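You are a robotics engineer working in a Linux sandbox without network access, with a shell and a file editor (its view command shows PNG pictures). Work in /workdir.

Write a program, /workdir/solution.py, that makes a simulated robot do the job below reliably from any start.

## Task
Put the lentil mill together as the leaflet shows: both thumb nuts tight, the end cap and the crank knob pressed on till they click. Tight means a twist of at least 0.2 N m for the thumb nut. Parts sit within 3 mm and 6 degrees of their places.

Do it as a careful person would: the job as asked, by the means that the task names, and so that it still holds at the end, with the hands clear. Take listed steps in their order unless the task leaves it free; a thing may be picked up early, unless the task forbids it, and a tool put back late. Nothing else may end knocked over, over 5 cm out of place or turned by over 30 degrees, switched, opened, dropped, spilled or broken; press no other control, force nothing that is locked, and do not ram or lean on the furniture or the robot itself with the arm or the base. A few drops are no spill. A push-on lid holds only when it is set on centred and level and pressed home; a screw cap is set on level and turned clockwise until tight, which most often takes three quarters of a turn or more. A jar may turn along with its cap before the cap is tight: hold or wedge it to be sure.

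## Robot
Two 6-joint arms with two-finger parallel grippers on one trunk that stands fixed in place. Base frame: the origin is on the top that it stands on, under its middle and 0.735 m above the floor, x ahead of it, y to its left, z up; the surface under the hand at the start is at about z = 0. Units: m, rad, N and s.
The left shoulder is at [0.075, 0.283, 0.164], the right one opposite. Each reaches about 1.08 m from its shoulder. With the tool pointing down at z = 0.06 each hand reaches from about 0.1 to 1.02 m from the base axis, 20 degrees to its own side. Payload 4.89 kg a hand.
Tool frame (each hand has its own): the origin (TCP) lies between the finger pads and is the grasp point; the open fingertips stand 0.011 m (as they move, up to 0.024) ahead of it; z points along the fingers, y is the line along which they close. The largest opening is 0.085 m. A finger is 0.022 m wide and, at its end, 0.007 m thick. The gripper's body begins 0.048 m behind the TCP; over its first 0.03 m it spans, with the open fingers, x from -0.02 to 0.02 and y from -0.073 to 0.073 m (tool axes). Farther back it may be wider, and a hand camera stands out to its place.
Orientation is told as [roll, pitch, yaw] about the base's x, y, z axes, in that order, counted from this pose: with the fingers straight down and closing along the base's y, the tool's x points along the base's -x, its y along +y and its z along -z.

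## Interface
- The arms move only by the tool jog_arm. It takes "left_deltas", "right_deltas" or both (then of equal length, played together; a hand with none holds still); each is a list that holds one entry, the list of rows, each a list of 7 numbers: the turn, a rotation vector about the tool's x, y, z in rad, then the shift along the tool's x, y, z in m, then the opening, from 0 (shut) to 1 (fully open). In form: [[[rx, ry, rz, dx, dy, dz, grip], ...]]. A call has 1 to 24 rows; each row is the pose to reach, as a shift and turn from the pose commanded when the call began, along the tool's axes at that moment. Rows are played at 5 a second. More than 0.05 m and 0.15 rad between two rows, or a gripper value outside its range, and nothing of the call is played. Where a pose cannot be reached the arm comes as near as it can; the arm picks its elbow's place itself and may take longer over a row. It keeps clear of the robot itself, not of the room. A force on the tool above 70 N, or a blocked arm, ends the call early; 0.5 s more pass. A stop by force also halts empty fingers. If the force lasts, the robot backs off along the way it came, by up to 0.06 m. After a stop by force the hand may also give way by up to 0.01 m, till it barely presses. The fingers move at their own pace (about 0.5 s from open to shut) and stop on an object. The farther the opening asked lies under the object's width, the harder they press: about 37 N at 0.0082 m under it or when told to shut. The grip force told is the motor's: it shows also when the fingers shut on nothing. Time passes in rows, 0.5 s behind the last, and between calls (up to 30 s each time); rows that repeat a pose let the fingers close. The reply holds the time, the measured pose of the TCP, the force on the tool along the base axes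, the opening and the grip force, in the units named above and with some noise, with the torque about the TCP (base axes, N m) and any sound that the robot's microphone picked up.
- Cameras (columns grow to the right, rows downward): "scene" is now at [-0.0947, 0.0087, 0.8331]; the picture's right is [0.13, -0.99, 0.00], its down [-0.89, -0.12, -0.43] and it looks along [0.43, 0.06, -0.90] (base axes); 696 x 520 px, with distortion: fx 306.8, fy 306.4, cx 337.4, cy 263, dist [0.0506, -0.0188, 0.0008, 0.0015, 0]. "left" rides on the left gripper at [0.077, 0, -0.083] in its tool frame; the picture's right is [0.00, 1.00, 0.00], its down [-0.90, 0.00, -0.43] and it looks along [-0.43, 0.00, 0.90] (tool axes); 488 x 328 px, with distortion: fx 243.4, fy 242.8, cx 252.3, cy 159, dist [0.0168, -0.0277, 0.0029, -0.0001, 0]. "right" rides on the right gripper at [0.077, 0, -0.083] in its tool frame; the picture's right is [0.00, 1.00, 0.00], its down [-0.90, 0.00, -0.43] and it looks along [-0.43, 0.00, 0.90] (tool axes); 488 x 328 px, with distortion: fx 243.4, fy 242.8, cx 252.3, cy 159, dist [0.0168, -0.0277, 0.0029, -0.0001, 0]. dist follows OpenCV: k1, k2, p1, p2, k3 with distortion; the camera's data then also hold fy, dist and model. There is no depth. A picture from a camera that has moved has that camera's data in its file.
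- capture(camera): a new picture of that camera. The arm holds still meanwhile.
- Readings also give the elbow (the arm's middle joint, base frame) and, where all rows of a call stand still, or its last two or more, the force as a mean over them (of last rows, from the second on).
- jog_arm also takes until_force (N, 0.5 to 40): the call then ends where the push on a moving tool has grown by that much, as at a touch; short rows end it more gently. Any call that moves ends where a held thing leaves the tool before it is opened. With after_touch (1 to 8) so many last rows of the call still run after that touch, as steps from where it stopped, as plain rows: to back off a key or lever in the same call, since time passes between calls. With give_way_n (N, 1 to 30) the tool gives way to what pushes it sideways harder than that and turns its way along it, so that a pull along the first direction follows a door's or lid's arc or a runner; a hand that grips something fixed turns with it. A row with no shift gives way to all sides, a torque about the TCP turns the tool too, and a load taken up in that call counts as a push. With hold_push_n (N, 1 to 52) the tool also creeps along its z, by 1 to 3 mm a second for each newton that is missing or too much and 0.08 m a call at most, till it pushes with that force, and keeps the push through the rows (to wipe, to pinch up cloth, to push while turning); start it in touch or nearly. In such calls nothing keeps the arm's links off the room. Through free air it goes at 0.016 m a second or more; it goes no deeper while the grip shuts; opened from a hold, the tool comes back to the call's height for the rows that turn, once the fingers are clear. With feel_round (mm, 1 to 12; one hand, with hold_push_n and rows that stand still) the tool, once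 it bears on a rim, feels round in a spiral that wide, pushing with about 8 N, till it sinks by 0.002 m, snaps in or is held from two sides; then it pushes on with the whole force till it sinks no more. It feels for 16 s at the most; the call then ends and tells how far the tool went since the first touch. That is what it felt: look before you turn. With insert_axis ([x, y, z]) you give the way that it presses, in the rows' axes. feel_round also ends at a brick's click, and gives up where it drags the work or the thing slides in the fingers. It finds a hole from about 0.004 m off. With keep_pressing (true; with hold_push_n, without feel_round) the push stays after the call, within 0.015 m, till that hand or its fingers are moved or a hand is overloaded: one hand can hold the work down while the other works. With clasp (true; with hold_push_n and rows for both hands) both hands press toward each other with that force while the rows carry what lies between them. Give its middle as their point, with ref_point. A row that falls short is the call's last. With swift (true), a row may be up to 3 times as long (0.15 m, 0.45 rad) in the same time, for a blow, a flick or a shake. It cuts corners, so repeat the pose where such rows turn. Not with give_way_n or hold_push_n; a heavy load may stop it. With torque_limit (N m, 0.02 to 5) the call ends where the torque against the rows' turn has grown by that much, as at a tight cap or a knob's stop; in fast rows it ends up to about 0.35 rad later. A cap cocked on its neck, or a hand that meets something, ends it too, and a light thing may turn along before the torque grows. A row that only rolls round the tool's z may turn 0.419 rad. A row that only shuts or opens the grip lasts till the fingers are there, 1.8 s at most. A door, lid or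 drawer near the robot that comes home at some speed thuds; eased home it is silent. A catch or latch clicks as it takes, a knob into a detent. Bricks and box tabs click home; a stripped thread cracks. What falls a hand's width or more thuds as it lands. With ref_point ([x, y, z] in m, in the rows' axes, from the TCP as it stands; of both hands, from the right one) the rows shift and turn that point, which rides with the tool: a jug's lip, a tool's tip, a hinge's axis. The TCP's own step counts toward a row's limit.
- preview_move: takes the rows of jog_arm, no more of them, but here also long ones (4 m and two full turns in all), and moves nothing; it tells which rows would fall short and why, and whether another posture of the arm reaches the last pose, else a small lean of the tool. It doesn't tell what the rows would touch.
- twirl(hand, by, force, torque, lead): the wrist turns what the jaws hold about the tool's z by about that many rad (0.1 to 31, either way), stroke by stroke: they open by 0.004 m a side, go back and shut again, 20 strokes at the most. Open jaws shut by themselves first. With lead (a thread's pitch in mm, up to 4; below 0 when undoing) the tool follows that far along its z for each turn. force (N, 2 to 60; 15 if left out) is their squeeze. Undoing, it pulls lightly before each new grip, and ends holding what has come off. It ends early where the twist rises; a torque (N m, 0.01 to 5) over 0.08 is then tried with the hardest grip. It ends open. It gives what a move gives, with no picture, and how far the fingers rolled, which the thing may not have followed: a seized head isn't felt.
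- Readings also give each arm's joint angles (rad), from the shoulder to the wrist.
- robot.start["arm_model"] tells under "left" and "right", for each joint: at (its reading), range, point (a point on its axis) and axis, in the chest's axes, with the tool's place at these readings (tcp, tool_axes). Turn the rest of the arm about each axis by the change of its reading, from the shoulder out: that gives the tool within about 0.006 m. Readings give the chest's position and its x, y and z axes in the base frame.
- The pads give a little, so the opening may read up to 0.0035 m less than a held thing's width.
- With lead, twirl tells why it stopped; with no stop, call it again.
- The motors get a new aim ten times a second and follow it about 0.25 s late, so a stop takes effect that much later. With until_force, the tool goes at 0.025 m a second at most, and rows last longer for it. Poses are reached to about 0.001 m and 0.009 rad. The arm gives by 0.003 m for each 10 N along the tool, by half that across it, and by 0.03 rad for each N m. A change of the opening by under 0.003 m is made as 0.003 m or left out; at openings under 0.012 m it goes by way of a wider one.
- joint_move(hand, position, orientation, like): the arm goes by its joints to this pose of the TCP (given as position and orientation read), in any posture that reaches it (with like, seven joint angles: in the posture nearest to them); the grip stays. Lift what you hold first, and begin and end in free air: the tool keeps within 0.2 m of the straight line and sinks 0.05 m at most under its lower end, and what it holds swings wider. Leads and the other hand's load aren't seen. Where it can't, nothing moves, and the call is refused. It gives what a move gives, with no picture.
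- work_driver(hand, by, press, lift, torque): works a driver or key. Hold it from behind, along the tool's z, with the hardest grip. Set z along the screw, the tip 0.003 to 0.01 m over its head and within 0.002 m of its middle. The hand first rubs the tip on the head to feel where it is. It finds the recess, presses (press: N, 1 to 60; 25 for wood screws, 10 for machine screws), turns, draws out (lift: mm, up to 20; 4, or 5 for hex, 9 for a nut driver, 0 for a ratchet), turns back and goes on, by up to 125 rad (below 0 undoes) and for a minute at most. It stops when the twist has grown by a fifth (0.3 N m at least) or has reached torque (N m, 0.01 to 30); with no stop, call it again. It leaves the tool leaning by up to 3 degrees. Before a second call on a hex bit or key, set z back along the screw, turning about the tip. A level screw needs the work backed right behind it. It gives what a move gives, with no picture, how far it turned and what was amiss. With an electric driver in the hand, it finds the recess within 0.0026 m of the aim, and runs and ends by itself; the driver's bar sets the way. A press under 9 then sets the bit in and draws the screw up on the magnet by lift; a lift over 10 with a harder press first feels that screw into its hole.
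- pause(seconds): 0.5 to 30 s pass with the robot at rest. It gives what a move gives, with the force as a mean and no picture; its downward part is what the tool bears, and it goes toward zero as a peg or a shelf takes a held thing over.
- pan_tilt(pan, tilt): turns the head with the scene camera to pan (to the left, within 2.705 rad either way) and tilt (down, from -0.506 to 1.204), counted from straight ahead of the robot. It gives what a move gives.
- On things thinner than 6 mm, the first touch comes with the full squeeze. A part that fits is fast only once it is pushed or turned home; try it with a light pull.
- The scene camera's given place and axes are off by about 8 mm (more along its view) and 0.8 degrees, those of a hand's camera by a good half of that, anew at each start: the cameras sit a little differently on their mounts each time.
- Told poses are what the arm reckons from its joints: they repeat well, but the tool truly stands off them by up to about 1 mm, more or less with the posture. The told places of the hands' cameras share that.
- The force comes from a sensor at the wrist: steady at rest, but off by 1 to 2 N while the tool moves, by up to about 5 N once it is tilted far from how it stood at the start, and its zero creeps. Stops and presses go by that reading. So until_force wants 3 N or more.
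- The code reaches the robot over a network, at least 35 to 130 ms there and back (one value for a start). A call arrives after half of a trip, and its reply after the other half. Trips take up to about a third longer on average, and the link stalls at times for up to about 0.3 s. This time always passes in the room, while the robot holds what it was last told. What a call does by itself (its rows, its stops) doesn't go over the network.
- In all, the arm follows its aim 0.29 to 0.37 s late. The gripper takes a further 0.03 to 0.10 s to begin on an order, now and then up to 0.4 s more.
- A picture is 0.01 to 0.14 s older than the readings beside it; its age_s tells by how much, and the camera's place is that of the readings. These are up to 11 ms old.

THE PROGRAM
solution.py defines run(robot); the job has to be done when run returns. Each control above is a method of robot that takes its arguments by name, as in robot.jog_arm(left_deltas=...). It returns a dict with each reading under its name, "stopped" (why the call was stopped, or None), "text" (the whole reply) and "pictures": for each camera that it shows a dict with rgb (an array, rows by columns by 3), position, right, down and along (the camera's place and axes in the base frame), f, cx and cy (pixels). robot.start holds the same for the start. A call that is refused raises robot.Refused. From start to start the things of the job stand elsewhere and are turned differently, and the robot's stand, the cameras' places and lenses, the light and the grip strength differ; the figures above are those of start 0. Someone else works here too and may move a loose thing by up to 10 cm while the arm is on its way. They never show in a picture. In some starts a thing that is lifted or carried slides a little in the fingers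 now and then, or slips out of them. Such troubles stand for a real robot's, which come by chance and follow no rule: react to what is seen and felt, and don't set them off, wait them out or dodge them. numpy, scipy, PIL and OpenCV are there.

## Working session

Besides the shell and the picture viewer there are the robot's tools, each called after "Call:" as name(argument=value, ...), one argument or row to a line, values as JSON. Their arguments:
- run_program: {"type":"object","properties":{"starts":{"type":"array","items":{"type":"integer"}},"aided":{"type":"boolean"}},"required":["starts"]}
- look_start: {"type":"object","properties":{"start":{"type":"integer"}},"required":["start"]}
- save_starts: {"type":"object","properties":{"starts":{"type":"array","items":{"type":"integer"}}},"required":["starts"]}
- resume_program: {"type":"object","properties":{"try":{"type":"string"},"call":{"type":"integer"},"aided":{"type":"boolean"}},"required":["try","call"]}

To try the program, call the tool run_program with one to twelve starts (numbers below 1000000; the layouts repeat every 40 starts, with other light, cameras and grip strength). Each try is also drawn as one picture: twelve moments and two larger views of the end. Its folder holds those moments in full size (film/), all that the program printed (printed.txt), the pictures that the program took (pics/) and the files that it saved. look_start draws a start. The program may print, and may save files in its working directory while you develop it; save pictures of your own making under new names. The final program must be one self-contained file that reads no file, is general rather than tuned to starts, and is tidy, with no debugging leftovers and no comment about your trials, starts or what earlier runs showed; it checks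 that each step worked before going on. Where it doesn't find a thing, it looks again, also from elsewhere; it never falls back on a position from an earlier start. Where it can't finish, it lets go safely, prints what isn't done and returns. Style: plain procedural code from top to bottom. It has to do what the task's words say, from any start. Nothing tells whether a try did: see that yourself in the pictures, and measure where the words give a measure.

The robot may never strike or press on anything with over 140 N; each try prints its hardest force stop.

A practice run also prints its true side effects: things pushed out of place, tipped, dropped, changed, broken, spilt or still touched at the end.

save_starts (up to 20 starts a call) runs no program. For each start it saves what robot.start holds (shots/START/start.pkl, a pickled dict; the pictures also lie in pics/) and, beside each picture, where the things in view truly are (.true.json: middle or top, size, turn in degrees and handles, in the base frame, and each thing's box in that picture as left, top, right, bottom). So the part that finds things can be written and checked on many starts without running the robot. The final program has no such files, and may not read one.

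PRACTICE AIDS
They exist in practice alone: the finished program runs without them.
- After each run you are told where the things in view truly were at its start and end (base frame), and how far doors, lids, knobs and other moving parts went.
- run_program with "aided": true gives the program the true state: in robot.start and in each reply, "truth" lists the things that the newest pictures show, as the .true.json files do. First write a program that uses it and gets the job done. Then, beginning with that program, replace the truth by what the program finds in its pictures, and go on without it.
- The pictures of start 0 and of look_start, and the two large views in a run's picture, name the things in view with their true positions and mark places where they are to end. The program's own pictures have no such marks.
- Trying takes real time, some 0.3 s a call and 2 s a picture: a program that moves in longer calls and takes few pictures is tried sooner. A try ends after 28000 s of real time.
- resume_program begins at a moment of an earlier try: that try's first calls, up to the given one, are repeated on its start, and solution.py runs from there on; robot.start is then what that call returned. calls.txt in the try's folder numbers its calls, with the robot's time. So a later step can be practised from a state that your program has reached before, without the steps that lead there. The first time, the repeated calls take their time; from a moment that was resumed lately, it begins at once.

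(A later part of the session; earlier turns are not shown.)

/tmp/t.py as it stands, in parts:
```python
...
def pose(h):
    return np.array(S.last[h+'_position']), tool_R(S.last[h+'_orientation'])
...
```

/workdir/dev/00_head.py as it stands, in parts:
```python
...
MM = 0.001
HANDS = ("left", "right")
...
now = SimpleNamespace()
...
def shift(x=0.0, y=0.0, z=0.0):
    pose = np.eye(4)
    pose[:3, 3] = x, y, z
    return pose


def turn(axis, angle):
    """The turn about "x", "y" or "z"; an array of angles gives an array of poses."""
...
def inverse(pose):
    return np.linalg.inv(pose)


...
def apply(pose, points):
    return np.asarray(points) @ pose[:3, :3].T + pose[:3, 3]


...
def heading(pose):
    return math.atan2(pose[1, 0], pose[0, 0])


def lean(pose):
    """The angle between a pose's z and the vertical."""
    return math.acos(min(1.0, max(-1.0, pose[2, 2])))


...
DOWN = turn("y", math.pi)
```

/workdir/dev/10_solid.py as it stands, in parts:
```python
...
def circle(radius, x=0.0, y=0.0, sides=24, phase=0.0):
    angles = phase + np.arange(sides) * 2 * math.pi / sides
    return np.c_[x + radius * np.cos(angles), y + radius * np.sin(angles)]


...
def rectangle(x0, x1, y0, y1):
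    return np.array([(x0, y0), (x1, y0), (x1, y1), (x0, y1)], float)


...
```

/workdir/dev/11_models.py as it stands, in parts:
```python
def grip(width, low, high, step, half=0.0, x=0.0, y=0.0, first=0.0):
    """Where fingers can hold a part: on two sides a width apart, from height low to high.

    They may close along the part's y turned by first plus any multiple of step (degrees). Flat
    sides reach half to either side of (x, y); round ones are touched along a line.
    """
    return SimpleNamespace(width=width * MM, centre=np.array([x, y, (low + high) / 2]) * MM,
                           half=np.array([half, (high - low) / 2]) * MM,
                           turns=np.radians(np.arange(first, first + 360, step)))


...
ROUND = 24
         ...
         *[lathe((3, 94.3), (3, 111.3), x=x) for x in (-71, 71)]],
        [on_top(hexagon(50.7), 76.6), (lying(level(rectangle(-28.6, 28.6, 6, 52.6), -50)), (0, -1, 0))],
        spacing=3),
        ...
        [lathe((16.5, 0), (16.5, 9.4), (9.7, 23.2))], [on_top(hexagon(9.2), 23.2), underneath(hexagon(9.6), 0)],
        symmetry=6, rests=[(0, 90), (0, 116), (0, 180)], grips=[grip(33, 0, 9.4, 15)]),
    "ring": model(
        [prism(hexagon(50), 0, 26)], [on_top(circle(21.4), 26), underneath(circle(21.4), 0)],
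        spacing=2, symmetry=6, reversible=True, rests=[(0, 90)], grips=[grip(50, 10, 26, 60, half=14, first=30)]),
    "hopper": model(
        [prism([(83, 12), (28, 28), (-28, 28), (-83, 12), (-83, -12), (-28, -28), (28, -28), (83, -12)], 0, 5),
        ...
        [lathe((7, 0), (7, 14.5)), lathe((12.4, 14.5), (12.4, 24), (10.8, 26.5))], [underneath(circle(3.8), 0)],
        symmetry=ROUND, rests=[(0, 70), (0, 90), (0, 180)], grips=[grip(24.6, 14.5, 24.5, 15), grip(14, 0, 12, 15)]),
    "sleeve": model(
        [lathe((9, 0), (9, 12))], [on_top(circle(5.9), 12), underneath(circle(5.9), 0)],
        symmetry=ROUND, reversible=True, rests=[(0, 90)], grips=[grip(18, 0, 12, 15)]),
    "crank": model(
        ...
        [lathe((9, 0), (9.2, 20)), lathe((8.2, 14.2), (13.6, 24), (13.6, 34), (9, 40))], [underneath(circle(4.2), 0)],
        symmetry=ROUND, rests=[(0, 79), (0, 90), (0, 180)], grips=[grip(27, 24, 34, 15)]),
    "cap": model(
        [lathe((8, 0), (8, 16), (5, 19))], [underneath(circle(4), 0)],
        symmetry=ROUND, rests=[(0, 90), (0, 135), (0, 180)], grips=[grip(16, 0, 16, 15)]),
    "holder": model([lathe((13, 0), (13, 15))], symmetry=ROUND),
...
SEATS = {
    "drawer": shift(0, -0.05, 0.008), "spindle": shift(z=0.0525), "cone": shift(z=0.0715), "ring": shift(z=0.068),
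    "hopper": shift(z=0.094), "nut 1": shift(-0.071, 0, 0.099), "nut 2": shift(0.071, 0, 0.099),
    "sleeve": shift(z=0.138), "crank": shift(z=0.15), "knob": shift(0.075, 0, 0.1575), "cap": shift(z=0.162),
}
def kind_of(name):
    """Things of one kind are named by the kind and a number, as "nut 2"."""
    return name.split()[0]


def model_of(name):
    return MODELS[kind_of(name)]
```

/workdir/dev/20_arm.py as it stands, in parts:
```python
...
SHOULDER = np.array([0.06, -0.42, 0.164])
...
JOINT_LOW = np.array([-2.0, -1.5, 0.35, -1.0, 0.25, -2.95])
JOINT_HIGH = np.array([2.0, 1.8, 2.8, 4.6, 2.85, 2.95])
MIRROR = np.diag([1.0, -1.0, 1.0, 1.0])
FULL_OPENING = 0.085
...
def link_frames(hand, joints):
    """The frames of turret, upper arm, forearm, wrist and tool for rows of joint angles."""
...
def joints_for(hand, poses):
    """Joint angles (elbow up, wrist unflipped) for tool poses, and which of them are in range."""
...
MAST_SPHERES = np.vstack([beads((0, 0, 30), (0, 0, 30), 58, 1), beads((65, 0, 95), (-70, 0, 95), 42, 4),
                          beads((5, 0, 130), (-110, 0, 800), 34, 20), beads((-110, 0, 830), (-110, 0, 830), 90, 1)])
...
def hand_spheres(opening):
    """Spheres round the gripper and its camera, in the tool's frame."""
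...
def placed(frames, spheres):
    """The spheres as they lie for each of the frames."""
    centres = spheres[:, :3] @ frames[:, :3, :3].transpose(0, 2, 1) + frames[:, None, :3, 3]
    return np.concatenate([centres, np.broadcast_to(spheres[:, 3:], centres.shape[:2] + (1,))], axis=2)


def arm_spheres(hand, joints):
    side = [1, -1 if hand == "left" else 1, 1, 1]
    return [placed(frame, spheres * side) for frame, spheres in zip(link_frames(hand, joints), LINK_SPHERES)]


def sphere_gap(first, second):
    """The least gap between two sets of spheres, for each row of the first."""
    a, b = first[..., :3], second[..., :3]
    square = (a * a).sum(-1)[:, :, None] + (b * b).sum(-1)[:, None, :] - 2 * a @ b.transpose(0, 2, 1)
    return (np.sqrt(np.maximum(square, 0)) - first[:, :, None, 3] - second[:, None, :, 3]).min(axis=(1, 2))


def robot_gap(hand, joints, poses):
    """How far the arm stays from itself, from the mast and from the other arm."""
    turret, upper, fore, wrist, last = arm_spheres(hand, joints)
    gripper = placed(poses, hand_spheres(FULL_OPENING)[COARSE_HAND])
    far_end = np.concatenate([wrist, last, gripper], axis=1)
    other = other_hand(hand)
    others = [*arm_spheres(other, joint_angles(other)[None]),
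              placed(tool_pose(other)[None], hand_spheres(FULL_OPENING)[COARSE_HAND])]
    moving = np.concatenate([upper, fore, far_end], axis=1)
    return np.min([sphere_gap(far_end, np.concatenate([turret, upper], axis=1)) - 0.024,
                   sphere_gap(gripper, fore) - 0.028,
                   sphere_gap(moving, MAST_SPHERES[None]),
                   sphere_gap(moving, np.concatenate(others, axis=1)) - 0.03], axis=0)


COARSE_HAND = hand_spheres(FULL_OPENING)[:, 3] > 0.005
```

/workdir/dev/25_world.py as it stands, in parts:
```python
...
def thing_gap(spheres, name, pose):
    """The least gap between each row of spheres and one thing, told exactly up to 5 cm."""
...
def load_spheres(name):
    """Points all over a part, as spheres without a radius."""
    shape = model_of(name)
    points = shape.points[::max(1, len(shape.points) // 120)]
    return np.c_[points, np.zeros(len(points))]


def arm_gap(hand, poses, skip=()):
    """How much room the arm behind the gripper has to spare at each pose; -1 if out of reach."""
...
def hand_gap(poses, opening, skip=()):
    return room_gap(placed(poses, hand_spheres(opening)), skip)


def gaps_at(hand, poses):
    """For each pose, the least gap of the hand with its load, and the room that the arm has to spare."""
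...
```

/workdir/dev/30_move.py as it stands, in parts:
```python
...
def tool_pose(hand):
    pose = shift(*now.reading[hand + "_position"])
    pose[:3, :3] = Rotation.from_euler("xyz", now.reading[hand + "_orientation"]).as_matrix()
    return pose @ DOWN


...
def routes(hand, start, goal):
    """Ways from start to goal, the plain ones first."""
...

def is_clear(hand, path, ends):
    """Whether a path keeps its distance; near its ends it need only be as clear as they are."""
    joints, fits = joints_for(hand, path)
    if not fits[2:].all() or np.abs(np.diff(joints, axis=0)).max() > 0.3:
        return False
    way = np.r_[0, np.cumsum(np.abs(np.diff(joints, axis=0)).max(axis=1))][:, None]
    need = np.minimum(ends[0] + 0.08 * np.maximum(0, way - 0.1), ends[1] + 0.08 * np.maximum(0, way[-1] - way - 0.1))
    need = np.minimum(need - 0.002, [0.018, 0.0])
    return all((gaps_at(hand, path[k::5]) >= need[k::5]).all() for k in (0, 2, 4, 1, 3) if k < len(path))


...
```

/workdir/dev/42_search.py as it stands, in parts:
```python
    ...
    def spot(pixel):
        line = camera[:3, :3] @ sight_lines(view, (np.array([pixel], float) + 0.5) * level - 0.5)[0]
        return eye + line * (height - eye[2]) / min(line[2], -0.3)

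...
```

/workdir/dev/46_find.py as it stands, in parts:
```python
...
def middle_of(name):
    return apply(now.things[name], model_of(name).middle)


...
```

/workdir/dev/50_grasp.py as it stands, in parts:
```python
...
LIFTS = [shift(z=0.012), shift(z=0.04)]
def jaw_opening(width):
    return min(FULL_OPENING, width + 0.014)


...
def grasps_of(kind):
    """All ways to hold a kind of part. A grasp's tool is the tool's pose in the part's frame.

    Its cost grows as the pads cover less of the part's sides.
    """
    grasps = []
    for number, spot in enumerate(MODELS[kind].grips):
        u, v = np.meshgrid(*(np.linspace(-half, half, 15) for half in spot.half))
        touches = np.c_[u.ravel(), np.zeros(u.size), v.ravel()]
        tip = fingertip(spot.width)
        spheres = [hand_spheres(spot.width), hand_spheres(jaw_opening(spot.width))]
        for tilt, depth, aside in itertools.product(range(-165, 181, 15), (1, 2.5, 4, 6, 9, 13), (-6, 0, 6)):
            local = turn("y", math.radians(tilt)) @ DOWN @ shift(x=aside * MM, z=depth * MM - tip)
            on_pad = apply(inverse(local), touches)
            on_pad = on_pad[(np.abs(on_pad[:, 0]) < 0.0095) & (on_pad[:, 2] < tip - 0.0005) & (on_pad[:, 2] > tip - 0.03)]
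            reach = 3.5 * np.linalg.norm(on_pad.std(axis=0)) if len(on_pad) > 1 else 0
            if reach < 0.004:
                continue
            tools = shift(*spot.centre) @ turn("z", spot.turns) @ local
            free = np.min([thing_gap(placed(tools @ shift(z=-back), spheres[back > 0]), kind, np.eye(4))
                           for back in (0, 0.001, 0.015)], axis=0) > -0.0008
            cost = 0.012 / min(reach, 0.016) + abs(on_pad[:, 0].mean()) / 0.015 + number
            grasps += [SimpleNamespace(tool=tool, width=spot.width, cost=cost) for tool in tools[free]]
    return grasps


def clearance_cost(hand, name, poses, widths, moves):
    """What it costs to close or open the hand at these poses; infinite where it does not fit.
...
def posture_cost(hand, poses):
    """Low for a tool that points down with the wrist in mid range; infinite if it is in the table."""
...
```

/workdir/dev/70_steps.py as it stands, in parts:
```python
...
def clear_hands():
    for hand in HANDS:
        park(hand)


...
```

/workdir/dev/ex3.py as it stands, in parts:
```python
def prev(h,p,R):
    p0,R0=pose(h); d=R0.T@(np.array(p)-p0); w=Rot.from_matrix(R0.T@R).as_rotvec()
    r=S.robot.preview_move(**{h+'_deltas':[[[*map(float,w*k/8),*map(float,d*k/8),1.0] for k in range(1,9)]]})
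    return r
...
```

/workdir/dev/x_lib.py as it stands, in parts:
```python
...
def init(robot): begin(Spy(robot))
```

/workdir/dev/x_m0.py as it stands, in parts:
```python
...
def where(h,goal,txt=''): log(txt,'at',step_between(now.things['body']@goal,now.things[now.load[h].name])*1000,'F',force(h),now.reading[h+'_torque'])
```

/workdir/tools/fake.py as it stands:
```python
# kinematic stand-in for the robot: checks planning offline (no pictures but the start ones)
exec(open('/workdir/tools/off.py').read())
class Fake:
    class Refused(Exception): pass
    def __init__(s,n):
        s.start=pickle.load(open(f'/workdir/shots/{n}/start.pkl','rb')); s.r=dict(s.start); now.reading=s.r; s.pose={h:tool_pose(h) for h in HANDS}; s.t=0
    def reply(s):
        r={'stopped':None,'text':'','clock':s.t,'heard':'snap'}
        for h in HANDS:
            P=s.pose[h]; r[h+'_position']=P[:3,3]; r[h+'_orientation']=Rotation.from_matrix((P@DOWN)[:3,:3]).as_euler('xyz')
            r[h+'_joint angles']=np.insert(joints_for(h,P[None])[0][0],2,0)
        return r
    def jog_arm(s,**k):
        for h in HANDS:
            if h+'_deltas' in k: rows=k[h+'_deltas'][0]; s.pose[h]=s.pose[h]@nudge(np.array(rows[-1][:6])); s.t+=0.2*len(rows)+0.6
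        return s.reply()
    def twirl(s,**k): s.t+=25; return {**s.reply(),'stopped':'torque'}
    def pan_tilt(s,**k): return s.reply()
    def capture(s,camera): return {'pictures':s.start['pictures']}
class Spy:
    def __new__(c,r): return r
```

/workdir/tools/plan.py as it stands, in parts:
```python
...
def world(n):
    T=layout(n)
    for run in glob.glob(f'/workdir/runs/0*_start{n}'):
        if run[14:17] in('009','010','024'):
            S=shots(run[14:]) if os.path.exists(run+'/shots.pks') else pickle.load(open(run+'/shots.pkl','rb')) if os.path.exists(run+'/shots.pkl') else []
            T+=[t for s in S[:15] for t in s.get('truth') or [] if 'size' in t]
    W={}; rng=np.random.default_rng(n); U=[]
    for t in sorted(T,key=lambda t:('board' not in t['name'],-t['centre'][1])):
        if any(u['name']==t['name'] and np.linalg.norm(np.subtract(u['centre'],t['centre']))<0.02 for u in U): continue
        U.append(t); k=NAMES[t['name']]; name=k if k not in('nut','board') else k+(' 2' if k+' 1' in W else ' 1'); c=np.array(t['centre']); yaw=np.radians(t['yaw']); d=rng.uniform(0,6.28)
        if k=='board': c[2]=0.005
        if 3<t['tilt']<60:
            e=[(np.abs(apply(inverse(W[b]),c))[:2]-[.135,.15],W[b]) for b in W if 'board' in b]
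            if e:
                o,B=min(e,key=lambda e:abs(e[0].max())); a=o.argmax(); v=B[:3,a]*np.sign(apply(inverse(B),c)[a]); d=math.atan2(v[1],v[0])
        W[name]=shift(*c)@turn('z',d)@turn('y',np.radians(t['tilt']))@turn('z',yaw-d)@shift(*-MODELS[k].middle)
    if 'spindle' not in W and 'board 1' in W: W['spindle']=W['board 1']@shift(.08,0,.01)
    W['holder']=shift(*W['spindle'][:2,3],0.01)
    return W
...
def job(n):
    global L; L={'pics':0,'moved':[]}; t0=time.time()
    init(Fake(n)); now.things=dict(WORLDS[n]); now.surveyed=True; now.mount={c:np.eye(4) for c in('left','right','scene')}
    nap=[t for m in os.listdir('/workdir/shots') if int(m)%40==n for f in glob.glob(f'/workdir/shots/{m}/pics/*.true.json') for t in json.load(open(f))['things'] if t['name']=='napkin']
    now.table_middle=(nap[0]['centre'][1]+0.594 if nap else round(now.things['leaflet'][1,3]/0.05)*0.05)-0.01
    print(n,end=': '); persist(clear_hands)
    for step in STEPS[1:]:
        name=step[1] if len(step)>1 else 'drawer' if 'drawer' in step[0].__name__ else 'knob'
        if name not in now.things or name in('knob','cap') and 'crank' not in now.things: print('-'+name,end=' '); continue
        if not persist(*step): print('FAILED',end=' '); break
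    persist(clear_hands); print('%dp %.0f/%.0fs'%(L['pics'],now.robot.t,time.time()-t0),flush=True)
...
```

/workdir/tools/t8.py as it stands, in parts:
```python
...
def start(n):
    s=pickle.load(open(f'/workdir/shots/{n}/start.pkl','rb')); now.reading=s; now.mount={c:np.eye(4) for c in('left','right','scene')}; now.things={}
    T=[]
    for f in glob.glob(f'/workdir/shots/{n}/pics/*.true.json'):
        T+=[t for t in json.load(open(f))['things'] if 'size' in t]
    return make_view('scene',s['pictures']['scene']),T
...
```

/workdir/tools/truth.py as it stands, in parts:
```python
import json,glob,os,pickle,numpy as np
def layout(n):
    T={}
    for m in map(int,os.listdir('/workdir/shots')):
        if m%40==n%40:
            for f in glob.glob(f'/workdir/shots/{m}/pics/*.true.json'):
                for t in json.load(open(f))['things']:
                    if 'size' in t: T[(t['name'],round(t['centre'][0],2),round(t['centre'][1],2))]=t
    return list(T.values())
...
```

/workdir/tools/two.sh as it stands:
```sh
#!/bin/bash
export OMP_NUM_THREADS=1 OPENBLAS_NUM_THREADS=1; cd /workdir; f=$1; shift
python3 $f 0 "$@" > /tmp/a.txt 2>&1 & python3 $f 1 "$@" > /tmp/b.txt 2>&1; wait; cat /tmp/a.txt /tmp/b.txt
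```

```bash
cd /workdir && pkill -f tools/plan.py; tail -n +81 /tmp/plan_all.txt | cut -c1-200 | uniq | tail -20
cat > /tmp/dbg.py <<'E'
import sys; A=sys.argv[1:]; sys.argv=sys.argv[:1]
exec(open('/workdir/tools/plan.py').read())
def explain(hand,pose,tag):
    load=now.load[hand]; skip=[load.name] if load else []
    sp=placed(pose[None],hand_spheres(load.width if load else now.opening[hand]))
    j,f=joints_for(hand,pose[None]); links=np.concatenate(arm_spheres(hand,j)[1:],axis=1)
    near=lambda S:{n:round(float(g)*1000,1) for n,P in now.things.items() if n not in skip and (g:=thing_gap(S,n,P)[0])<0.02}
    print('  ',tag,'pos',pose[:3,3],'z',pose[:3,2],'j',j[0],f[0],'gaps',gaps_at(hand,pose[None])[0]*1000,'hand',near(sp),'load',load and near(placed(pose[None]@load.in_hand,load_spheres(load.name))),'links',near(links),'robot %.0f'%(robot_gap(hand,j,pose[None])[0]*1000))
_travel=travel
class Stop(Exception): pass
def travel(hand,*goals):
    try: _travel(hand,*goals)
    except Failed:
        import traceback; print('NO WAY',[f.name for f in traceback.extract_stack()[-4:-1]],hand,now.load[hand] and now.load[hand].name); explain(hand,tool_pose(hand),'start')
        for g in goals[:1]: explain(hand,g,'goal')
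        raise Stop
if A and A[0] in '01':
  for n in [int(a) for a in A[1:]][int(A[0])::2]:
    try: job(n)
    except Stop: pass
E
tools/two.sh /tmp/dbg.py 1 2 9 12 15 16 5 14
```

```text
1: NO WAY ['persist', 'start_drawer', 'hover'] left drawer
   start pos [0.38 0.44 0.08] z [ 0.  0. -1.] j [-0.51 -0.27  2.53  2.26  1.57  0.1 ] True gaps [40.15 35.  ] hand {} load {} links {} robot 53
   goal pos [ 0.19 -0.01  0.04] z [-0. -0. -1.] j [ 0.98  0.18  2.25  2.43  1.57 -2.13] True gaps [ 6.   33.81] hand {} load {'body': 6.0} links {} robot 34
9: NO WAY ['persist', 'start_drawer', 'hover'] left drawer
   start pos [0.2  0.22 0.09] z [-0.26  0.01 -0.97] j [ 0.29 -0.44  2.55  1.85  1.51  0.24] True gaps [40.15 34.39] hand {} load {} links {} robot 34
   goal pos [ 0.21 -0.15  0.05] z [-0.26 -0.03 -0.97] j [0.99 0.46 1.8  2.13 1.34 1.08] True gaps [6.   9.53] hand {} load {'body': 6.0} links {} robot 10
15: [nut 1 r 0>0] NO WAY ['start_drawer', 'set_aside', 'set_down'] right nut 1
   start pos [ 0.2  -0.03  0.08] z [ 0.  0. -1.] j [ 0.9   0.    2.32  2.33  1.57 -0.11] True gaps [39.75 25.01] hand {} load {} links {} robot 25
   goal pos [0.26 0.36 0.09] z [ 0.  0. -1.] j [ 1.15  0.85  1.02  1.87  1.57 -0.16] True gaps [40.    9.97] hand {} load {} links {} robot 10
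5: [spindle l 0>0] [spindle l 0>0] [spindle l 0>0] [spindle l 0>0] [spindle l 0>0] start_drawer : there is no way to take hold of the drawer
-cone -ring NO WAY ['look', 'hands_for', 'park'] left None
   start pos [0.36 0.17 0.18] z [-0.  0. -1.] j [ 0.35 -0.21  2.19  1.98  1.57  3.09] False gaps [   21.93 -1000.  ] hand {} load None links {} robot 53
   goal pos [0.42 0.54 0.33] z [ 0.  0. -1.] j [-0.68 -0.33  1.88  1.56  1.57 -0.68] True gaps [50. 35.] hand {} load None links {} robot 53
2: NO WAY ['persist', 'start_drawer', 'hover'] left drawer
   start pos [0.5  0.44 0.09] z [-0.14  0.   -0.99] j [-0.32  0.12  2.13  2.12  1.62 -0.49] True gaps [39.47 35.  ] hand {} load {} links {} robot 50
   goal pos [0.17 0.14 0.05] z [ 0. -0. -1.] j [ 0.75 -0.24  2.62  2.38  1.57  0.56] True gaps [ 6. 35.] hand {} load {'body': 6.0} links {} robot 45
12: NO WAY ['persist', 'start_drawer', 'hover'] left drawer
   start pos [0.27 0.58 0.09] z [ 0. -0. -1.] j [-1.2  -0.53  2.64  2.11  1.57 -2.28] True gaps [50. 35.] hand {} load {} links {} robot 40
   goal pos [0.19 0.15 0.05] z [ 0.  0. -1.] j [ 0.63 -0.25  2.63  2.38  1.57  0.7 ] True gaps [ 6. 35.] hand {} load {'body': 6.0} links {} robot 40
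16: NO WAY ['persist', 'start_drawer', 'hover'] left drawer
   start pos [0.41 0.66 0.09] z [ 0.  0. -1.] j [-0.91  0.03  2.27  2.29  1.57 -0.79] True gaps [40.15 35.  ] hand {} load {} links {} robot 53
   goal pos [0.19 0.12 0.05] z [-0. -0. -1.] j [ 0.73 -0.15  2.56  2.41  1.57 -2.06] True gaps [ 6. 35.] hand {} load {'body': 6.0} links {} robot 53
14: NO WAY ['persist', 'start_drawer', 'hover'] left drawer
   start pos [0.44 0.54 0.09] z [ 0.  0. -1.] j [-0.66 -0.04  2.33  2.29  1.57  0.5 ] True gaps [40.15 35.  ] hand {} load {} links {} robot 53
   goal pos [0.23 0.2  0.05] z [ 0. -0. -1.] j [ 0.39 -0.35  2.68  2.33  1.57  0.24] True gaps [ 6.   23.49] hand {} load {'body': 6.0} links {} robot 23
```

```bash
cd /workdir && cat > /tmp/dbg2.py <<'E'
import sys; B_=sys.argv[1:]; sys.argv=sys.argv[:1]
exec(open('/tmp/dbg.py').read())
def setup(n):
    global L; L={'pics':0,'moved':[]}
    init(Fake(n)); now.things=dict(WORLDS[n]); now.surveyed=True; now.mount={c:np.eye(4) for c in('left','right','scene')}
    nap=[t for m in os.listdir('/workdir/shots') if int(m)%40==n for f in glob.glob(f'/workdir/shots/{m}/pics/*.true.json') for t in json.load(open(f))['things'] if t['name']=='napkin']
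    now.table_middle=(nap[0]['centre'][1]+0.594 if nap else round(now.things['leaflet'][1,3]/0.05)*0.05)-0.01
    clear_hands()
def why(n,name):
    setup(n); print(n,name,'at',middle_of(name),'lean %.0f head %.0f'%(math.degrees(lean(now.things[name])),math.degrees(heading(now.things[name]))),'body',now.things['body'][:2,3],'%.0f'%math.degrees(heading(now.things['body'])),'mid',now.table_middle)
    print('   near',{o:round(np.linalg.norm(middle_of(o)-middle_of(name))*1000) for o in now.things if o!=name and np.linalg.norm(middle_of(o)-middle_of(name))<0.13})
    G=grasps_of(kind_of(name)); T=np.array([g.tool for g in G]); W=np.array([g.width for g in G]); P=now.things[name]@T
    for h in HANDS:
        ok=np.isfinite(posture_cost(h,P)); hg=np.array([hand_gap(p[None],jaw_opening(w),[name])[0] for p,w in zip(P[ok],W[ok])]); ag=arm_gap(h,P[ok],[name])
        c=clearance_cost(h,name,P[ok],W[ok],LIFTS)
        print('  ',h,len(G),'posture',ok.sum(),'hand',(hg>0.0012).sum(),'arm',(ag>0.004).sum(),'both',((hg>0.0012)&(ag>0.004)).sum(),'all',np.isfinite(c).sum(),'best arm gap %.0f'%(ag[hg>0.0012].max()*1000 if (hg>0.0012).any() else -999))
        if name=='drawer':
            goal=now.things['body']@shift(0,-0.045,0.004)@SEATS[name]; Q=goal@T; ok=np.isfinite(posture_cost(h,Q)); hg=hand_gap(Q[ok],0.07,[name]); ag=arm_gap(h,Q[ok],[name])
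            B=now.things['body']; c=clearance_cost(h,name,Q[ok],W[ok],B@np.array([shift(y=-0.016),shift(y=-0.052)])@inverse(B))
            print('      goal',goal[:2,3],'posture',ok.sum(),'hand',(hg>0.0012).sum(),'arm',(ag>0.004).sum(),'all',np.isfinite(c).sum())
if B_:
  for a in B_[1:][int(B_[0])::2]:
    n,name=a.split(':'); why(int(n),name.replace('_',' '))
E
tools/two.sh /tmp/dbg2.py 4:drawer 5:drawer 8:drawer 0:knob 14:sleeve 13:cone 1:cap
```

```text
4 drawer at [0.25 0.37 0.03] lean 0 head 161 body [ 0.34 -0.  ] -97 mid -0.01
   near {'board 1': 114}
   left 884 posture 194 hand 168 arm 2 both 2 all 0 best arm gap 9
      goal [0.24 0.01] posture 449 hand 92 arm 429 all 58
   right 884 posture 179 hand 165 arm 0 both 0 all 0 best arm gap -5
      goal [0.24 0.01] posture 449 hand 92 arm 427 all 58
8 drawer at [0.39 0.21 0.03] lean 0 head 174 body [ 0.34 -0.17] -88 mid -0.16000000000000003
   near {'board 1': 73}
   left 884 posture 447 hand 424 arm 310 both 310 all 272 best arm gap 35
      goal [ 0.24 -0.17] posture 449 hand 92 arm 334 all 0
   right 884 posture 437 hand 421 arm 142 both 142 all 120 best arm gap 35
      goal [ 0.24 -0.17] posture 357 hand 76 arm 315 all 46
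14 sleeve at [ 0.14 -0.06  0.01] lean 90 head 143 body [0.35 0.19] -99 mid 0.14
   near {'nut 2': 112}
   left 10368 posture 1169 hand 6 arm 268 both 0 all 0 best arm gap -38
   right 10368 posture 759 hand 6 arm 202 both 0 all 0 best arm gap -38
1 cap at [ 0.3  -0.5   0.01] lean 134 head -156 body [ 0.33 -0.01] -88 mid -0.01
   near {}
   left 10368 posture 301 hand 54 arm 85 both 10 all 10 best arm gap 28
   right 10368 posture 1736 hand 169 arm 1570 both 142 all 140 best arm gap 35
5 drawer at [0.14 0.28 0.03] lean 8 head 83 body [0.34 0.1 ] -104 mid 0.09000000000000001
   near {}
   left 884 posture 38 hand 38 arm 0 both 0 all 0 best arm gap -3
      goal [0.25 0.12] posture 405 hand 92 arm 388 all 70
   right 884 posture 426 hand 426 arm 0 both 0 all 0 best arm gap -39
      goal [0.25 0.12] posture 449 hand 92 arm 431 all 70
0 knob at [ 0.18 -0.3   0.02] lean 102 head -93 body [0.34 0.01] -90 mid 0.04
   near {'nut 2': 62}
   left 10368 posture 1475 hand 111 arm 95 both 0 all 0 best arm gap -36
   right 10368 posture 1062 hand 5 arm 631 both 0 all 0 best arm gap -33
13 cone at [0.17 0.31 0.02] lean 19 head 52 body [0.34 0.09] -95 mid 0.08999999999999998
   near {}
   left 10368 posture 778 hand 86 arm 276 both 64 all 50 best arm gap 35
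   right 10368 posture 1819 hand 372 arm 0 both 0 all 0 best arm gap -59
```

```bash
cd /workdir && cat tools/truth.py; cat > /tmp/w.py <<'E'
import sys; sys.argv=sys.argv[:1]
exec(open('/workdir/tools/plan.py').read())
print({n:[k for k in SEATS if k not in W] for n,W in WORLDS.items() if any(k not in W for k in SEATS)})
import matplotlib; matplotlib.use('Agg'); import matplotlib.pyplot as plt
plt.figure(figsize=(12,6))
for n,W in WORLDS.items():
    for k in SEATS:
        if k in W:
            c=apply(W[k],model_of(k).middle); plt.text(-c[1],c[0],k[:2]+str(n),fontsize=6,color='r' if lean(W[k])>0.1 else 'k',ha='center',va='center')
for y in(-.42,.42): plt.gca().add_patch(plt.Circle((y,.06),.078,fill=False)); plt.gca().add_patch(plt.Circle((y,.06),.22,fill=False,color='g'))
plt.gca().add_patch(plt.Circle((0,0),.058,fill=False))
plt.xlim(-.85,.7); plt.ylim(-.05,.62); plt.gca().set_aspect('equal'); plt.tight_layout(); plt.savefig('/workdir/pics/a.png',dpi=110)
E
python3 -W ignore /tmp/w.py 2>&1 | tail -3
```

```text
import json,glob,os,pickle,numpy as np
def layout(n):
    T={}
    for m in map(int,os.listdir('/workdir/shots')):
        if m%40==n%40:
            for f in glob.glob(f'/workdir/shots/{m}/pics/*.true.json'):
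                for t in json.load(open(f))['things']:
                    if 'size' in t: T[(t['name'],round(t['centre'][0],2),round(t['centre'][1],2))]=t
    return list(T.values())
if __name__=='__main__':
    for n in range(40):
        T=layout(n); print(n,len(T),' '.join('%s%d'%(t['name'].split()[-1],t['tilt']) for t in T if t['tilt']>3 and not('knob' in t['name'] and abs(t['tilt']-90)<13)),end=' | ')
    import matplotlib; matplotlib.use('Agg'); import matplotlib.pyplot as plt
    ^^^^^^^^^^^^^^^^^
ModuleNotFoundError: No module named 'matplotlib'
```

```bash
cd /workdir && cat > /tmp/w.py <<'E'
import sys; sys.argv=sys.argv[:1]
exec(open('/workdir/tools/plan.py').read())
print({n:[k for k in SEATS if k not in W] for n,W in WORLDS.items() if any(k not in W for k in SEATS)})
im=np.full((620,1400,3),255,'u1'); px=lambda x,y:(int((0.8-y)*950),int((0.6-x)*950))
for n,W in WORLDS.items():
    for k in SEATS:
        if k in W:
            c=apply(W[k],model_of(k).middle); p=px(*c[:2]); cv2.putText(im,k[:2]+str(n),(p[0]-12,p[1]+3),0,0.3,(0,0,255) if lean(W[k])>0.1 else (0,0,0),1)
for y in(-.42,.42): cv2.circle(im,px(.06,y),74,(0,0,0)); cv2.circle(im,px(.06,y),209,(0,160,0))
cv2.circle(im,px(0,0),55,(0,0,0)); cv2.imwrite('/workdir/pics/a.png',im)
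E
python3 -W ignore /tmp/w.py 2>&1 | tail -3
```

```text
{4: ['sleeve'], 5: ['cone', 'ring'], 6: ['sleeve'], 8: ['nut 2'], 11: ['nut 1', 'nut 2', 'sleeve'], 15: ['nut 2'], 19: ['sleeve'], 21: ['drawer', 'cone'], 27: ['cone'], 32: ['nut 2', 'knob']}
```

View /workdir/pics/a.png

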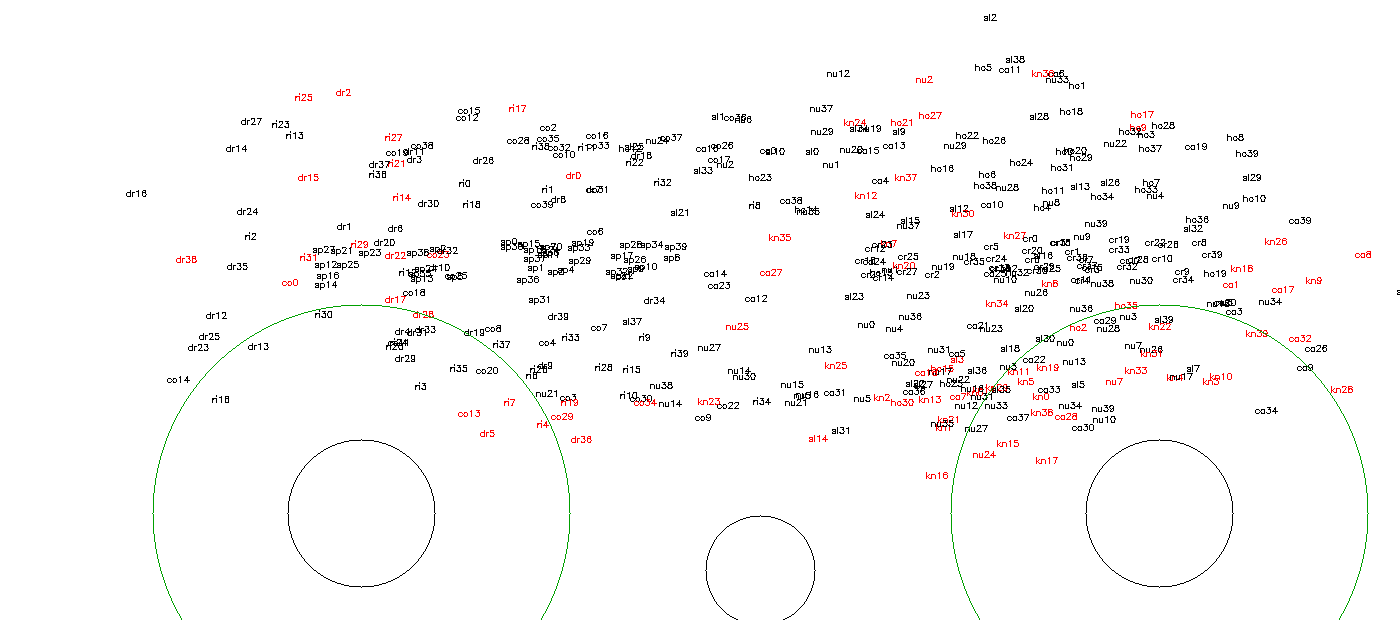

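Call:
save_starts(
  starts=[84,85,86,88,91,95,59,61,67,72,124,125,126,128,131,135,99,101,107,112],
)

```text
shots/84: start.pkl, pics/000_scene.true.json, pics/000_right.true.json, pics/000_left.true.json
shots/85: start.pkl, pics/000_scene.true.json, pics/000_right.true.json, pics/000_left.true.json
shots/86: start.pkl, pics/000_scene.true.json, pics/000_right.true.json, pics/000_left.true.json
shots/88: start.pkl, pics/000_scene.true.json, pics/000_right.true.json, pics/000_left.true.json
shots/91: start.pkl, pics/000_scene.true.json, pics/000_right.true.json, pics/000_left.true.json
shots/95: start.pkl, pics/000_scene.true.json, pics/000_right.true.json, pics/000_left.true.json
shots/59: start.pkl, pics/000_scene.true.json, pics/000_right.true.json, pics/000_left.true.json
shots/61: start.pkl, pics/000_scene.true.json, pics/000_right.true.json, pics/000_left.true.json
shots/67: start.pkl, pics/000_scene.true.json, pics/000_right.true.json, pics/000_left.true.json
shots/72: start.pkl, pics/000_scene.true.json, pics/000_right.true.json, pics/000_left.true.json
shots/124: start.pkl, pics/000_scene.true.json, pics/000_right.true.json, pics/000_left.true.json
shots/125: start.pkl, pics/000_scene.true.json, pics/000_right.true.json, pics/000_left.true.json
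shots/126: start.pkl, pics/000_scene.true.json, pics/000_right.true.json, pics/000_left.true.json
shots/128: start.pkl, pics/000_scene.true.json, pics/000_right.true.json, pics/000_left.true.json
shots/131: start.pkl, pics/000_scene.true.json, pics/000_right.true.json, pics/000_left.true.json
shots/135: start.pkl, pics/000_scene.true.json, pics/000_right.true.json, pics/000_left.true.json
shots/99: start.pkl, pics/000_scene.true.json, pics/000_right.true.json, pics/000_left.true.json
shots/101: start.pkl, pics/000_scene.true.json, pics/000_right.true.json, pics/000_left.true.json
shots/107: start.pkl, pics/000_scene.true.json, pics/000_right.true.json, pics/000_left.true.json
shots/112: start.pkl, pics/000_scene.true.json, pics/000_right.true.json, pics/000_left.true.json
```

```bash
cd /workdir; sed -i "s/in('009','010','024')/in('009','010','024','025')/" tools/plan.py; rm tools/worlds.pkl; python3 -W ignore /tmp/w.py 2>&1 | tail -3; python3 - <<'E'
import pickle,numpy as np
s=pickle.load(open('/workdir/shots/0/start.pkl','rb'))
for j in s['arm_model']['right'] if isinstance(s['arm_model']['right'],list) else s['arm_model']['right'].items(): print(j)
E
cat dev/x_prev.py; ls runs | head -40 | tr '\n' ' '
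```

```text
{4: ['sleeve'], 5: ['cone'], 6: ['sleeve'], 11: ['nut 1', 'nut 2', 'sleeve'], 19: ['sleeve']}
('at', [0.40544, 0.25429, 0.0, 1.31929, 1.57411, 1.57062, 0.40544])
('range', [[-2.96706, 2.96706], [-1.65806, 1.95477], [0.0, 0.0], [0.03491, 2.86234], [-1.15192, 4.76475], [-2.96706, 2.96706], [-3.05433, 3.05433]])
('point', [[0.06, -0.42, 0.0], [0.0056, -0.2932, 0.0], [0.0056, -0.2932, 0.0], [0.1555, -0.3714, 0.4114], [0.5157, -0.2167, 0.4103], [0.4656, -0.1, 0.4103], [0.5575, -0.0606, 0.3103]])
('axis', [[0.0, 0.0, 1.0], [-0.3945, 0.9189, 0.0], [0.0, 0.0, 0.0], [-0.3945, 0.9189, 0.0], [0.3945, -0.9189, 0.0], [-0.9189, -0.3945, -0.0004], [0.0003, 0.0003, -1.0]])
('slides', [False, False, False, False, False, False, False])
('tcp', [0.5576, -0.0605, 0.1683])
('tool_axes', [[-1.0, -0.0001, -0.0003], [-0.0001, 1.0, 0.0003], [0.0003, 0.0003, -1.0]])
import pickle
def run(robot):
    now.robot=robot; now.reading=dict(robot.start); now.opening={h:0.085 for h in HANDS}
    rng=np.random.default_rng(0)
    out=[]
    for h,g in (('left',shift(0.45,0.5,0.33)@DOWN),('right',shift(0.45,-0.3,0.25)@DOWN)):
        jog(h,straight(tool_pose(h),g,0.04)[1:])
    h='right'
    while len(out)<260:
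        p=rng.uniform([0.08,-0.7,0.02],[0.45,0.25,0.3])
        T=shift(*p)@turn('z',rng.uniform(-3.2,3.2))@turn('y',rng.uniform(-1.0,1.2))@turn('z',rng.choice([0,np.pi]))@DOWN
        q,ok=joints_for(h,T[None])
        if not ok[0]: continue
        g=robot_gap(h,q,T[None])[0]
        if not -0.05<g<0.02: continue
        Q=np.linspace(joint_angles(h),q[0],25)[1:]; P=link_frames(h,Q)[-1]
        if P[:,2,3].min()<0: continue
        try: r=robot.preview_move(**rows_to(h,P))
        except robot.Refused as e: print(e); continue
        out.append((Q,r['text']))
    pickle.dump((out,{k:v for k,v in now.reading.items() if k!='pictures'}),open('prev.pkl','wb'))
002_start1 004_start1 005_start1 006_start1 007_start7 008_start7 009_start2 009_start20 010_start14 010_start16 010_start22 010_start24 010_start25 010_start28 010_start34 010_start39 011_start20 012_start20 013_start20 014_start20 015_start20 016_start20 017_start20 018_start20 019_start20 020_start20 021_start20 022_start20 024_start0 024_start1 024_start10 024_start14 024_start17 024_start2 024_start29 024_start3 024_start30 024_start39 024_start7 024_start8 
```

```bash
cd /workdir && find runs -name prev.pkl; cat > /tmp/m.py <<'E'
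import sys; sys.argv=sys.argv[:1]
exec(open('/tmp/dbg2.py').read())
setup(20); JOINT_HIGH[2]=2.85
h='right'
for r in (0.13,0.16,0.19):
  print('r',r,'cols: tilt direction -90..90 (ccw); best gap mm for spins camera-in / camera-out / camera sideways')
  for tilt in (0,15,30,45,60):
    row=[]
    for d in range(-90,91,30):
        P=shift(*SHOULDER[:2],0.02)@turn('z',0.6)@shift(r)@turn('z',math.radians(d))@turn('y',math.radians(tilt))@turn('z',np.radians([0,180,90,270]))@DOWN
        j,f=joints_for(h,P); g=np.where(f,robot_gap(h,j,P)*1000,-99); row.append('%3d/%3d/%3d'%(g[0],g[1],max(g[2:])))
    print('  %2d'%tilt,' | '.join(row).replace('-99','  .'))
f=glob.glob('/workdir/runs/*/prev.pkl')
if f:
    out,rd=pickle.load(open(f[0],'rb')); now.reading=rd; R=[]
    for Q,t in out:
        P=link_frames(h,Q)[-1]; turret,upper,fore,wrist,last=arm_spheres(h,Q); gr=placed(P,hand_spheres(FULL_OPENING)[COARSE_HAND]); far=np.concatenate([wrist,last,gr],axis=1)
        g=[sphere_gap(far,np.concatenate([turret,upper],axis=1)).min(),sphere_gap(gr,fore).min(),sphere_gap(np.concatenate([upper,fore,far],axis=1),MAST_SPHERES[None]).min()]
        R.append([*np.array(g)*1000,'every row' in t])
    R=np.array(R)
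    for k,nm in enumerate(('far-upper','grip-fore','mast')):
        o=[i for i in range(3) if i!=k]; m=(R[:,o]>np.array([24,28,0])[o]).all(1)&(R[:,k]<40)
        print(nm,' '.join('%d%s'%(x[k],'+' if x[3] else 'x') for x in R[m][np.argsort(R[m][:,k])]))
E
python3 -W ignore /tmp/m.py
```

```text
runs/008_start7/prev.pkl
r 0.13 cols: tilt direction -90..90 (ccw); best gap mm for spins camera-in / camera-out / camera sideways
   0   ./  ./  . |   ./  ./  . |   ./  ./  . |   ./  ./  . |   ./  ./  . |   ./  ./  . |   ./  ./  .
  15   ./  ./  . |   ./  ./  . |   ./  ./  . |   ./  ./  . |   ./  ./  . |   ./  ./  . |   ./  ./  .
  30   ./  ./  . | -73/  ./-42 | -42/ -9/-13 | -20/  6/-18 | -10/-10/-13 |   ./  ./  . |   ./  ./  .
  45 -87/  ./-52 | -40/  ./-25 |  -6/  ./ -4 |  14/ 28/ -7 |   2/  2/ -4 | -20/-20/ -3 |   ./  ./  .
  60 -59/  ./-37 | -19/  ./-13 |   3/  ./  5 |  29/ 29/  5 |   3/  3/  5 | -19/-19/ 13 | -37/-37/-28
r 0.16 cols: tilt direction -90..90 (ccw); best gap mm for spins camera-in / camera-out / camera sideways
   0   ./  ./  . |   ./  ./  . |   ./  ./  . |   ./  ./  . |   ./  ./  . |   ./  ./  . |   ./  ./  .
  15   ./  ./  . | -65/  ./-30 | -46/-19/-19 | -24/-20/-20 | -32/-32/-32 |   ./  ./  . |   ./  ./  .
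  30 -88/  ./-55 | -43/  ./-15 | -12/  ./  9 |   9/ 31/ 10 |  14/ 14/ 14 | -23/-23/-23 |   ./  ./  .
  45 -70/  ./-43 | -12/  ./ -5 |  23/  ./ 22 |  37/ 37/ 21 |  20/ 28/ 23 |   1/  8/ 18 |   ./  ./  .
  60 -41/  ./-32 |   9/  ./  7 |  31/  ./ 34 |  36/ 36/ 33 |  18/ 25/ 25 |  -7/  9/ 15 | -33/-15/-15
r 0.19 cols: tilt direction -90..90 (ccw); best gap mm for spins camera-in / camera-out / camera sideways
   0   ./  ./  . |   ./  ./  . |   ./  ./  . |   ./  ./  . |   ./  ./  . |   ./  ./  . |   ./  ./  .
  15 -53/-29/-29 | -34/  ./-12 | -13/  ./  0 |   0/  0/  0 | -11/-11/-11 | -34/-34/-34 |   ./  ./  .
  30 -58/-27/-27 | -12/  ./  7 |  19/  ./ 33 |  40/ 41/ 40 |  29/ 34/ 34 |   0/  0/  0 |   ./  ./  .
  45 -44/-13/-22 |  15/  ./ 14 |  48/  ./ 48 |  39/ 39/ 39 |  21/ 29/ 29 |   1/ 19/ 19 | -34/-34/-34
  60 -20/  ./-17 |  39/  ./ 28 |  48/  ./ 48 |  37/  ./ 37 |  19/ 26/ 26 |  -9/ 13/ 14 | -35/ -3/  0
far-upper -58x -49x -44x -44x -40x -33x -33x -29x -25x -22x -21x -17x -17x -17x -16x -14x -12x -12x -12x -11x -7x -7x -7x -6x -5x -5x -5x -3x -3x -2x -1x 0x 0x 0x 2x 4x 4x 4x 4x 6+ 7x 7x 7x 8x 8x 9x 9x 10x 11x 11x 12x 12+ 12x 12x 13+ 13+ 13+ 14+ 14+ 15+ 16+ 16+ 16x 16x 16+ 17x 18x 19+ 30+
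grip-fore -16+ -11+ 0+ 2+ 3+ 3x 5+ 7+ 8+ 8+ 9+ 10+ 11+ 11+ 14+ 16x 16+ 16+ 16+ 17x 18+ 19x 19+ 19+ 20+ 28+ 30+ 31x 33+ 35+ 36x 37+ 39+ 39+ 39+
mast -64x -55x -46x -45x -44+ -41x -41+ -40x -40+ -39x -39+ -36x -34+ -33+ -30x -30x -28x -27x -27+ -26x -24+ -23x -23+ -23x -22x -22+ -21+ -21x -19+ -19+ -17+ -16+ -16+ -15+ -15x -14x -13+ -13+ -12+ -12+ -12+ -12+ -10+ -9+ -8+ -7+ -7+ -7+ -7x -5x -5+ -4+ -3+ -2x -2+ -2x -1+ 0+ 0+ 0x 0+ 1+ 1x 2+ 3x 4+ 4+ 4+ 5+ 6x 6+ 6+ 6+ 7+ 7+ 8+ 10+ 10x 10+ 10+ 10x 11+ 12x 13+ 13+ 13+ 15x 15+ 15x 15+ 16+ 17+ 17+ 18+ 23+ 27x 31x 33x 36+ 37x
```

```bash
cd /workdir && python3 - <<'E'
import re
def sub(f,a,b,n=1):
    s=open(f).read(); assert s.count(a)>=1,(f,a); open(f,'w').write(s.replace(a,b) if n==0 else s.replace(a,b,n))
f='dev/11_models.py'
import os
if 'def grip(' not in open(f).read(): g='dev/10_solid.py'
else: g=f
s=open(g).read(); i=s.index('def grip('); j=s.index('\n\n\n',i) if '\n\n\n' in s[i:] else len(s)
s=s[:i]+'''def grip(width, low, high, step, half=0.0, y=0.0, first=0.0):
    """Where fingers can hold a part: on two sides a width apart, from height low to high.

    They may close along the part's y turned by first plus any multiple of step (degrees). Flat
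    sides reach half to either side of the middle; round ones are touched along a line.
    """
    frames = shift(0, y * MM, (low + high) / 2 * MM) @ turn("z", np.radians(np.arange(first, first + 360, step)))
    return SimpleNamespace(width=width * MM, frames=frames, half=np.array([half, (high - low) / 2]) * MM)


def end_grip(length, half):
    """Where fingers can hold a lying part by its two ends."""
    frames = shift(z=length / 2 * MM) @ turn("x", np.radians([90, -90]))
    return SimpleNamespace(width=length * MM, frames=frames, half=np.array([half, half]) * MM)'''+s[j:]
open(g,'w').write(s)
sub(f,'rectangle(-28.6, 28.6, 6, 52.6)','rectangle(-28.6, 28.6, 8, 45.6)')
sub(f,'grips=[grip(33, 0, 9.4, 15)]','grips=[grip(33, 0, 9.4, 15), end_grip(23.2, 6)]')
sub(f,'rests=[(0, 90)], grips=[grip(50, 10, 26, 60, half=14, first=30)]','rests=[(0, 90)],\n        grips=[grip(50, 10, 26, 60, half=14, first=30)]')
sub(f,'symmetry=ROUND, rests=[(0, 70), (0, 90), (0, 180)], grips=[grip(24.6, 14.5, 24.5, 15), grip(14, 0, 12, 15)]','symmetry=ROUND, rests=[(0, 70), (0, 90), (0, 180)],\n        grips=[grip(24.6, 14.5, 24.5, 15), grip(14, 0, 12, 15), end_grip(26.5, 5)]')
sub(f,'grips=[grip(18, 0, 12, 15)]','grips=[grip(18, 0, 12, 15), end_grip(12, 6)]')
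sub(f,'grips=[grip(27, 24, 34, 15)]','grips=[grip(27, 24, 34, 15), end_grip(40, 6)]')
sub(f,'grips=[grip(16, 0, 16, 15)]','grips=[grip(16, 0, 16, 15), end_grip(19, 4)]')
f='dev/20_arm.py'
sub(f,'JOINT_HIGH = np.array([2.0, 1.8, 2.8,','JOINT_HIGH = np.array([2.0, 1.8, 2.84,')
sub(f,'axis=1)) - 0.024,','axis=1)) - 0.019,'); sub(f,'sphere_gap(gripper, fore) - 0.028','sphere_gap(gripper, fore) - 0.018')
f='dev/30_move.py'
s=open(f).read(); i=s.index('def is_clear('); j=s.index('def travel(')
s=s[:i]+'''def is_clear(hand, path, ends, room):
    """Whether a path leaves the hand this much room; near its ends it need only be as clear as they are."""
    joints, fits = joints_for(hand, path)
    steps = np.abs(np.diff(joints, axis=0)).max(axis=1)
    way = np.r_[0, np.cumsum(steps)][:, None]
    if not fits[way[:, 0] > 0.15].all() or steps.max() > 0.3:
        return False
    need = np.minimum(ends[0] + 0.08 * np.maximum(0, way - 0.1), ends[1] + 0.08 * np.maximum(0, way[-1] - way - 0.1))
    path, need = path[fits], np.minimum(need - 0.002, [room, 0.0])[fits]
    return all((gaps_at(hand, path[k::5]) >= need[k::5]).all() for k in (0, 2, 4, 1, 3) if k < len(path))


def way_to(hand, goal, rooms=(0.018, 0.007, 0.002)):
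    """A path to the pose that touches nothing, with as much room as can be had, or None."""
    start = tool_pose(hand)
    ends = gaps_at(hand, np.array([start, goal]))
    ends[0, 1] = max(ends[0, 1], -0.03)
    if ends[1].min() < 0:
        return None
    return next((path for room in rooms for path in routes(hand, start, goal) if is_clear(hand, path, ends, room)), None)


'''+s[j:]
open(f,'w').write(s)
f='dev/50_grasp.py'
sub(f,"itertools.product(range(-165, 181, 15), (1, 2.5, 4, 6, 9, 13), (-6, 0, 6))","itertools.product(range(-165, 181, 15), (-2, -0.5, 1, 2.5, 4, 6, 9, 13),\n                                                    (-7, -3.5, 0, 3.5, 7))")
sub(f,'shift(*spot.centre) @ turn("z", spot.turns) @ local','spot.frames @ local')
E
cat > /tmp/r.py <<'E'
import sys; C_=sys.argv[1:]; sys.argv=sys.argv[:1]
exec(open('/tmp/dbg2.py').read())
for n in range(40)[int(C_[0])::2]:
    setup(n)
    for name in SEATS:
        if name not in now.things: continue
        c=middle_of(name)
        if min(np.hypot(c[0]-.06,abs(c[1])-.42)-0.24,np.hypot(*c[:2])-0.22)>0: continue
        G=grasps_of(kind_of(name)); T=np.array([g.tool for g in G]); W=np.array([g.width for g in G]); K=np.array([g.cost for g in G]); P=now.things[name]@T; r=[]
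        for h in HANDS:
            ok=np.isfinite(posture_cost(h,P)); cc=clearance_cost(h,name,P[ok],W[ok],LIFTS); r.append((np.isfinite(cc).sum(),(cc+K[ok]).min() if ok.any() else np.inf))
        if max(a[0] for a in r)<15 or min(a[1] for a in r)>3: print(n,name,c,'lean %.0f'%math.degrees(lean(now.things[name])),r,flush=True)
E
time tools/two.sh /tmp/r.py
```

```text
0 knob [ 0.18 -0.3   0.02] lean 102 [(0, inf), (0, inf)]
4 drawer [0.25 0.37 0.03] lean 0 [(0, inf), (0, inf)]
28 cap [ 0.16 -0.32  0.01] lean 87 [(0, inf), (0, inf)]
30 cap [ 0.15 -0.34  0.01] lean 0 [(0, inf), (0, inf)]
5 drawer [0.14 0.28 0.03] lean 8 [(0, inf), (0, inf)]
37 cap [ 0.16 -0.27  0.01] lean 0 [(0, inf), (7, 1.7169480799743606)]
real	6m13.321s
user	6m28.046s
sys	5m18.510s
```

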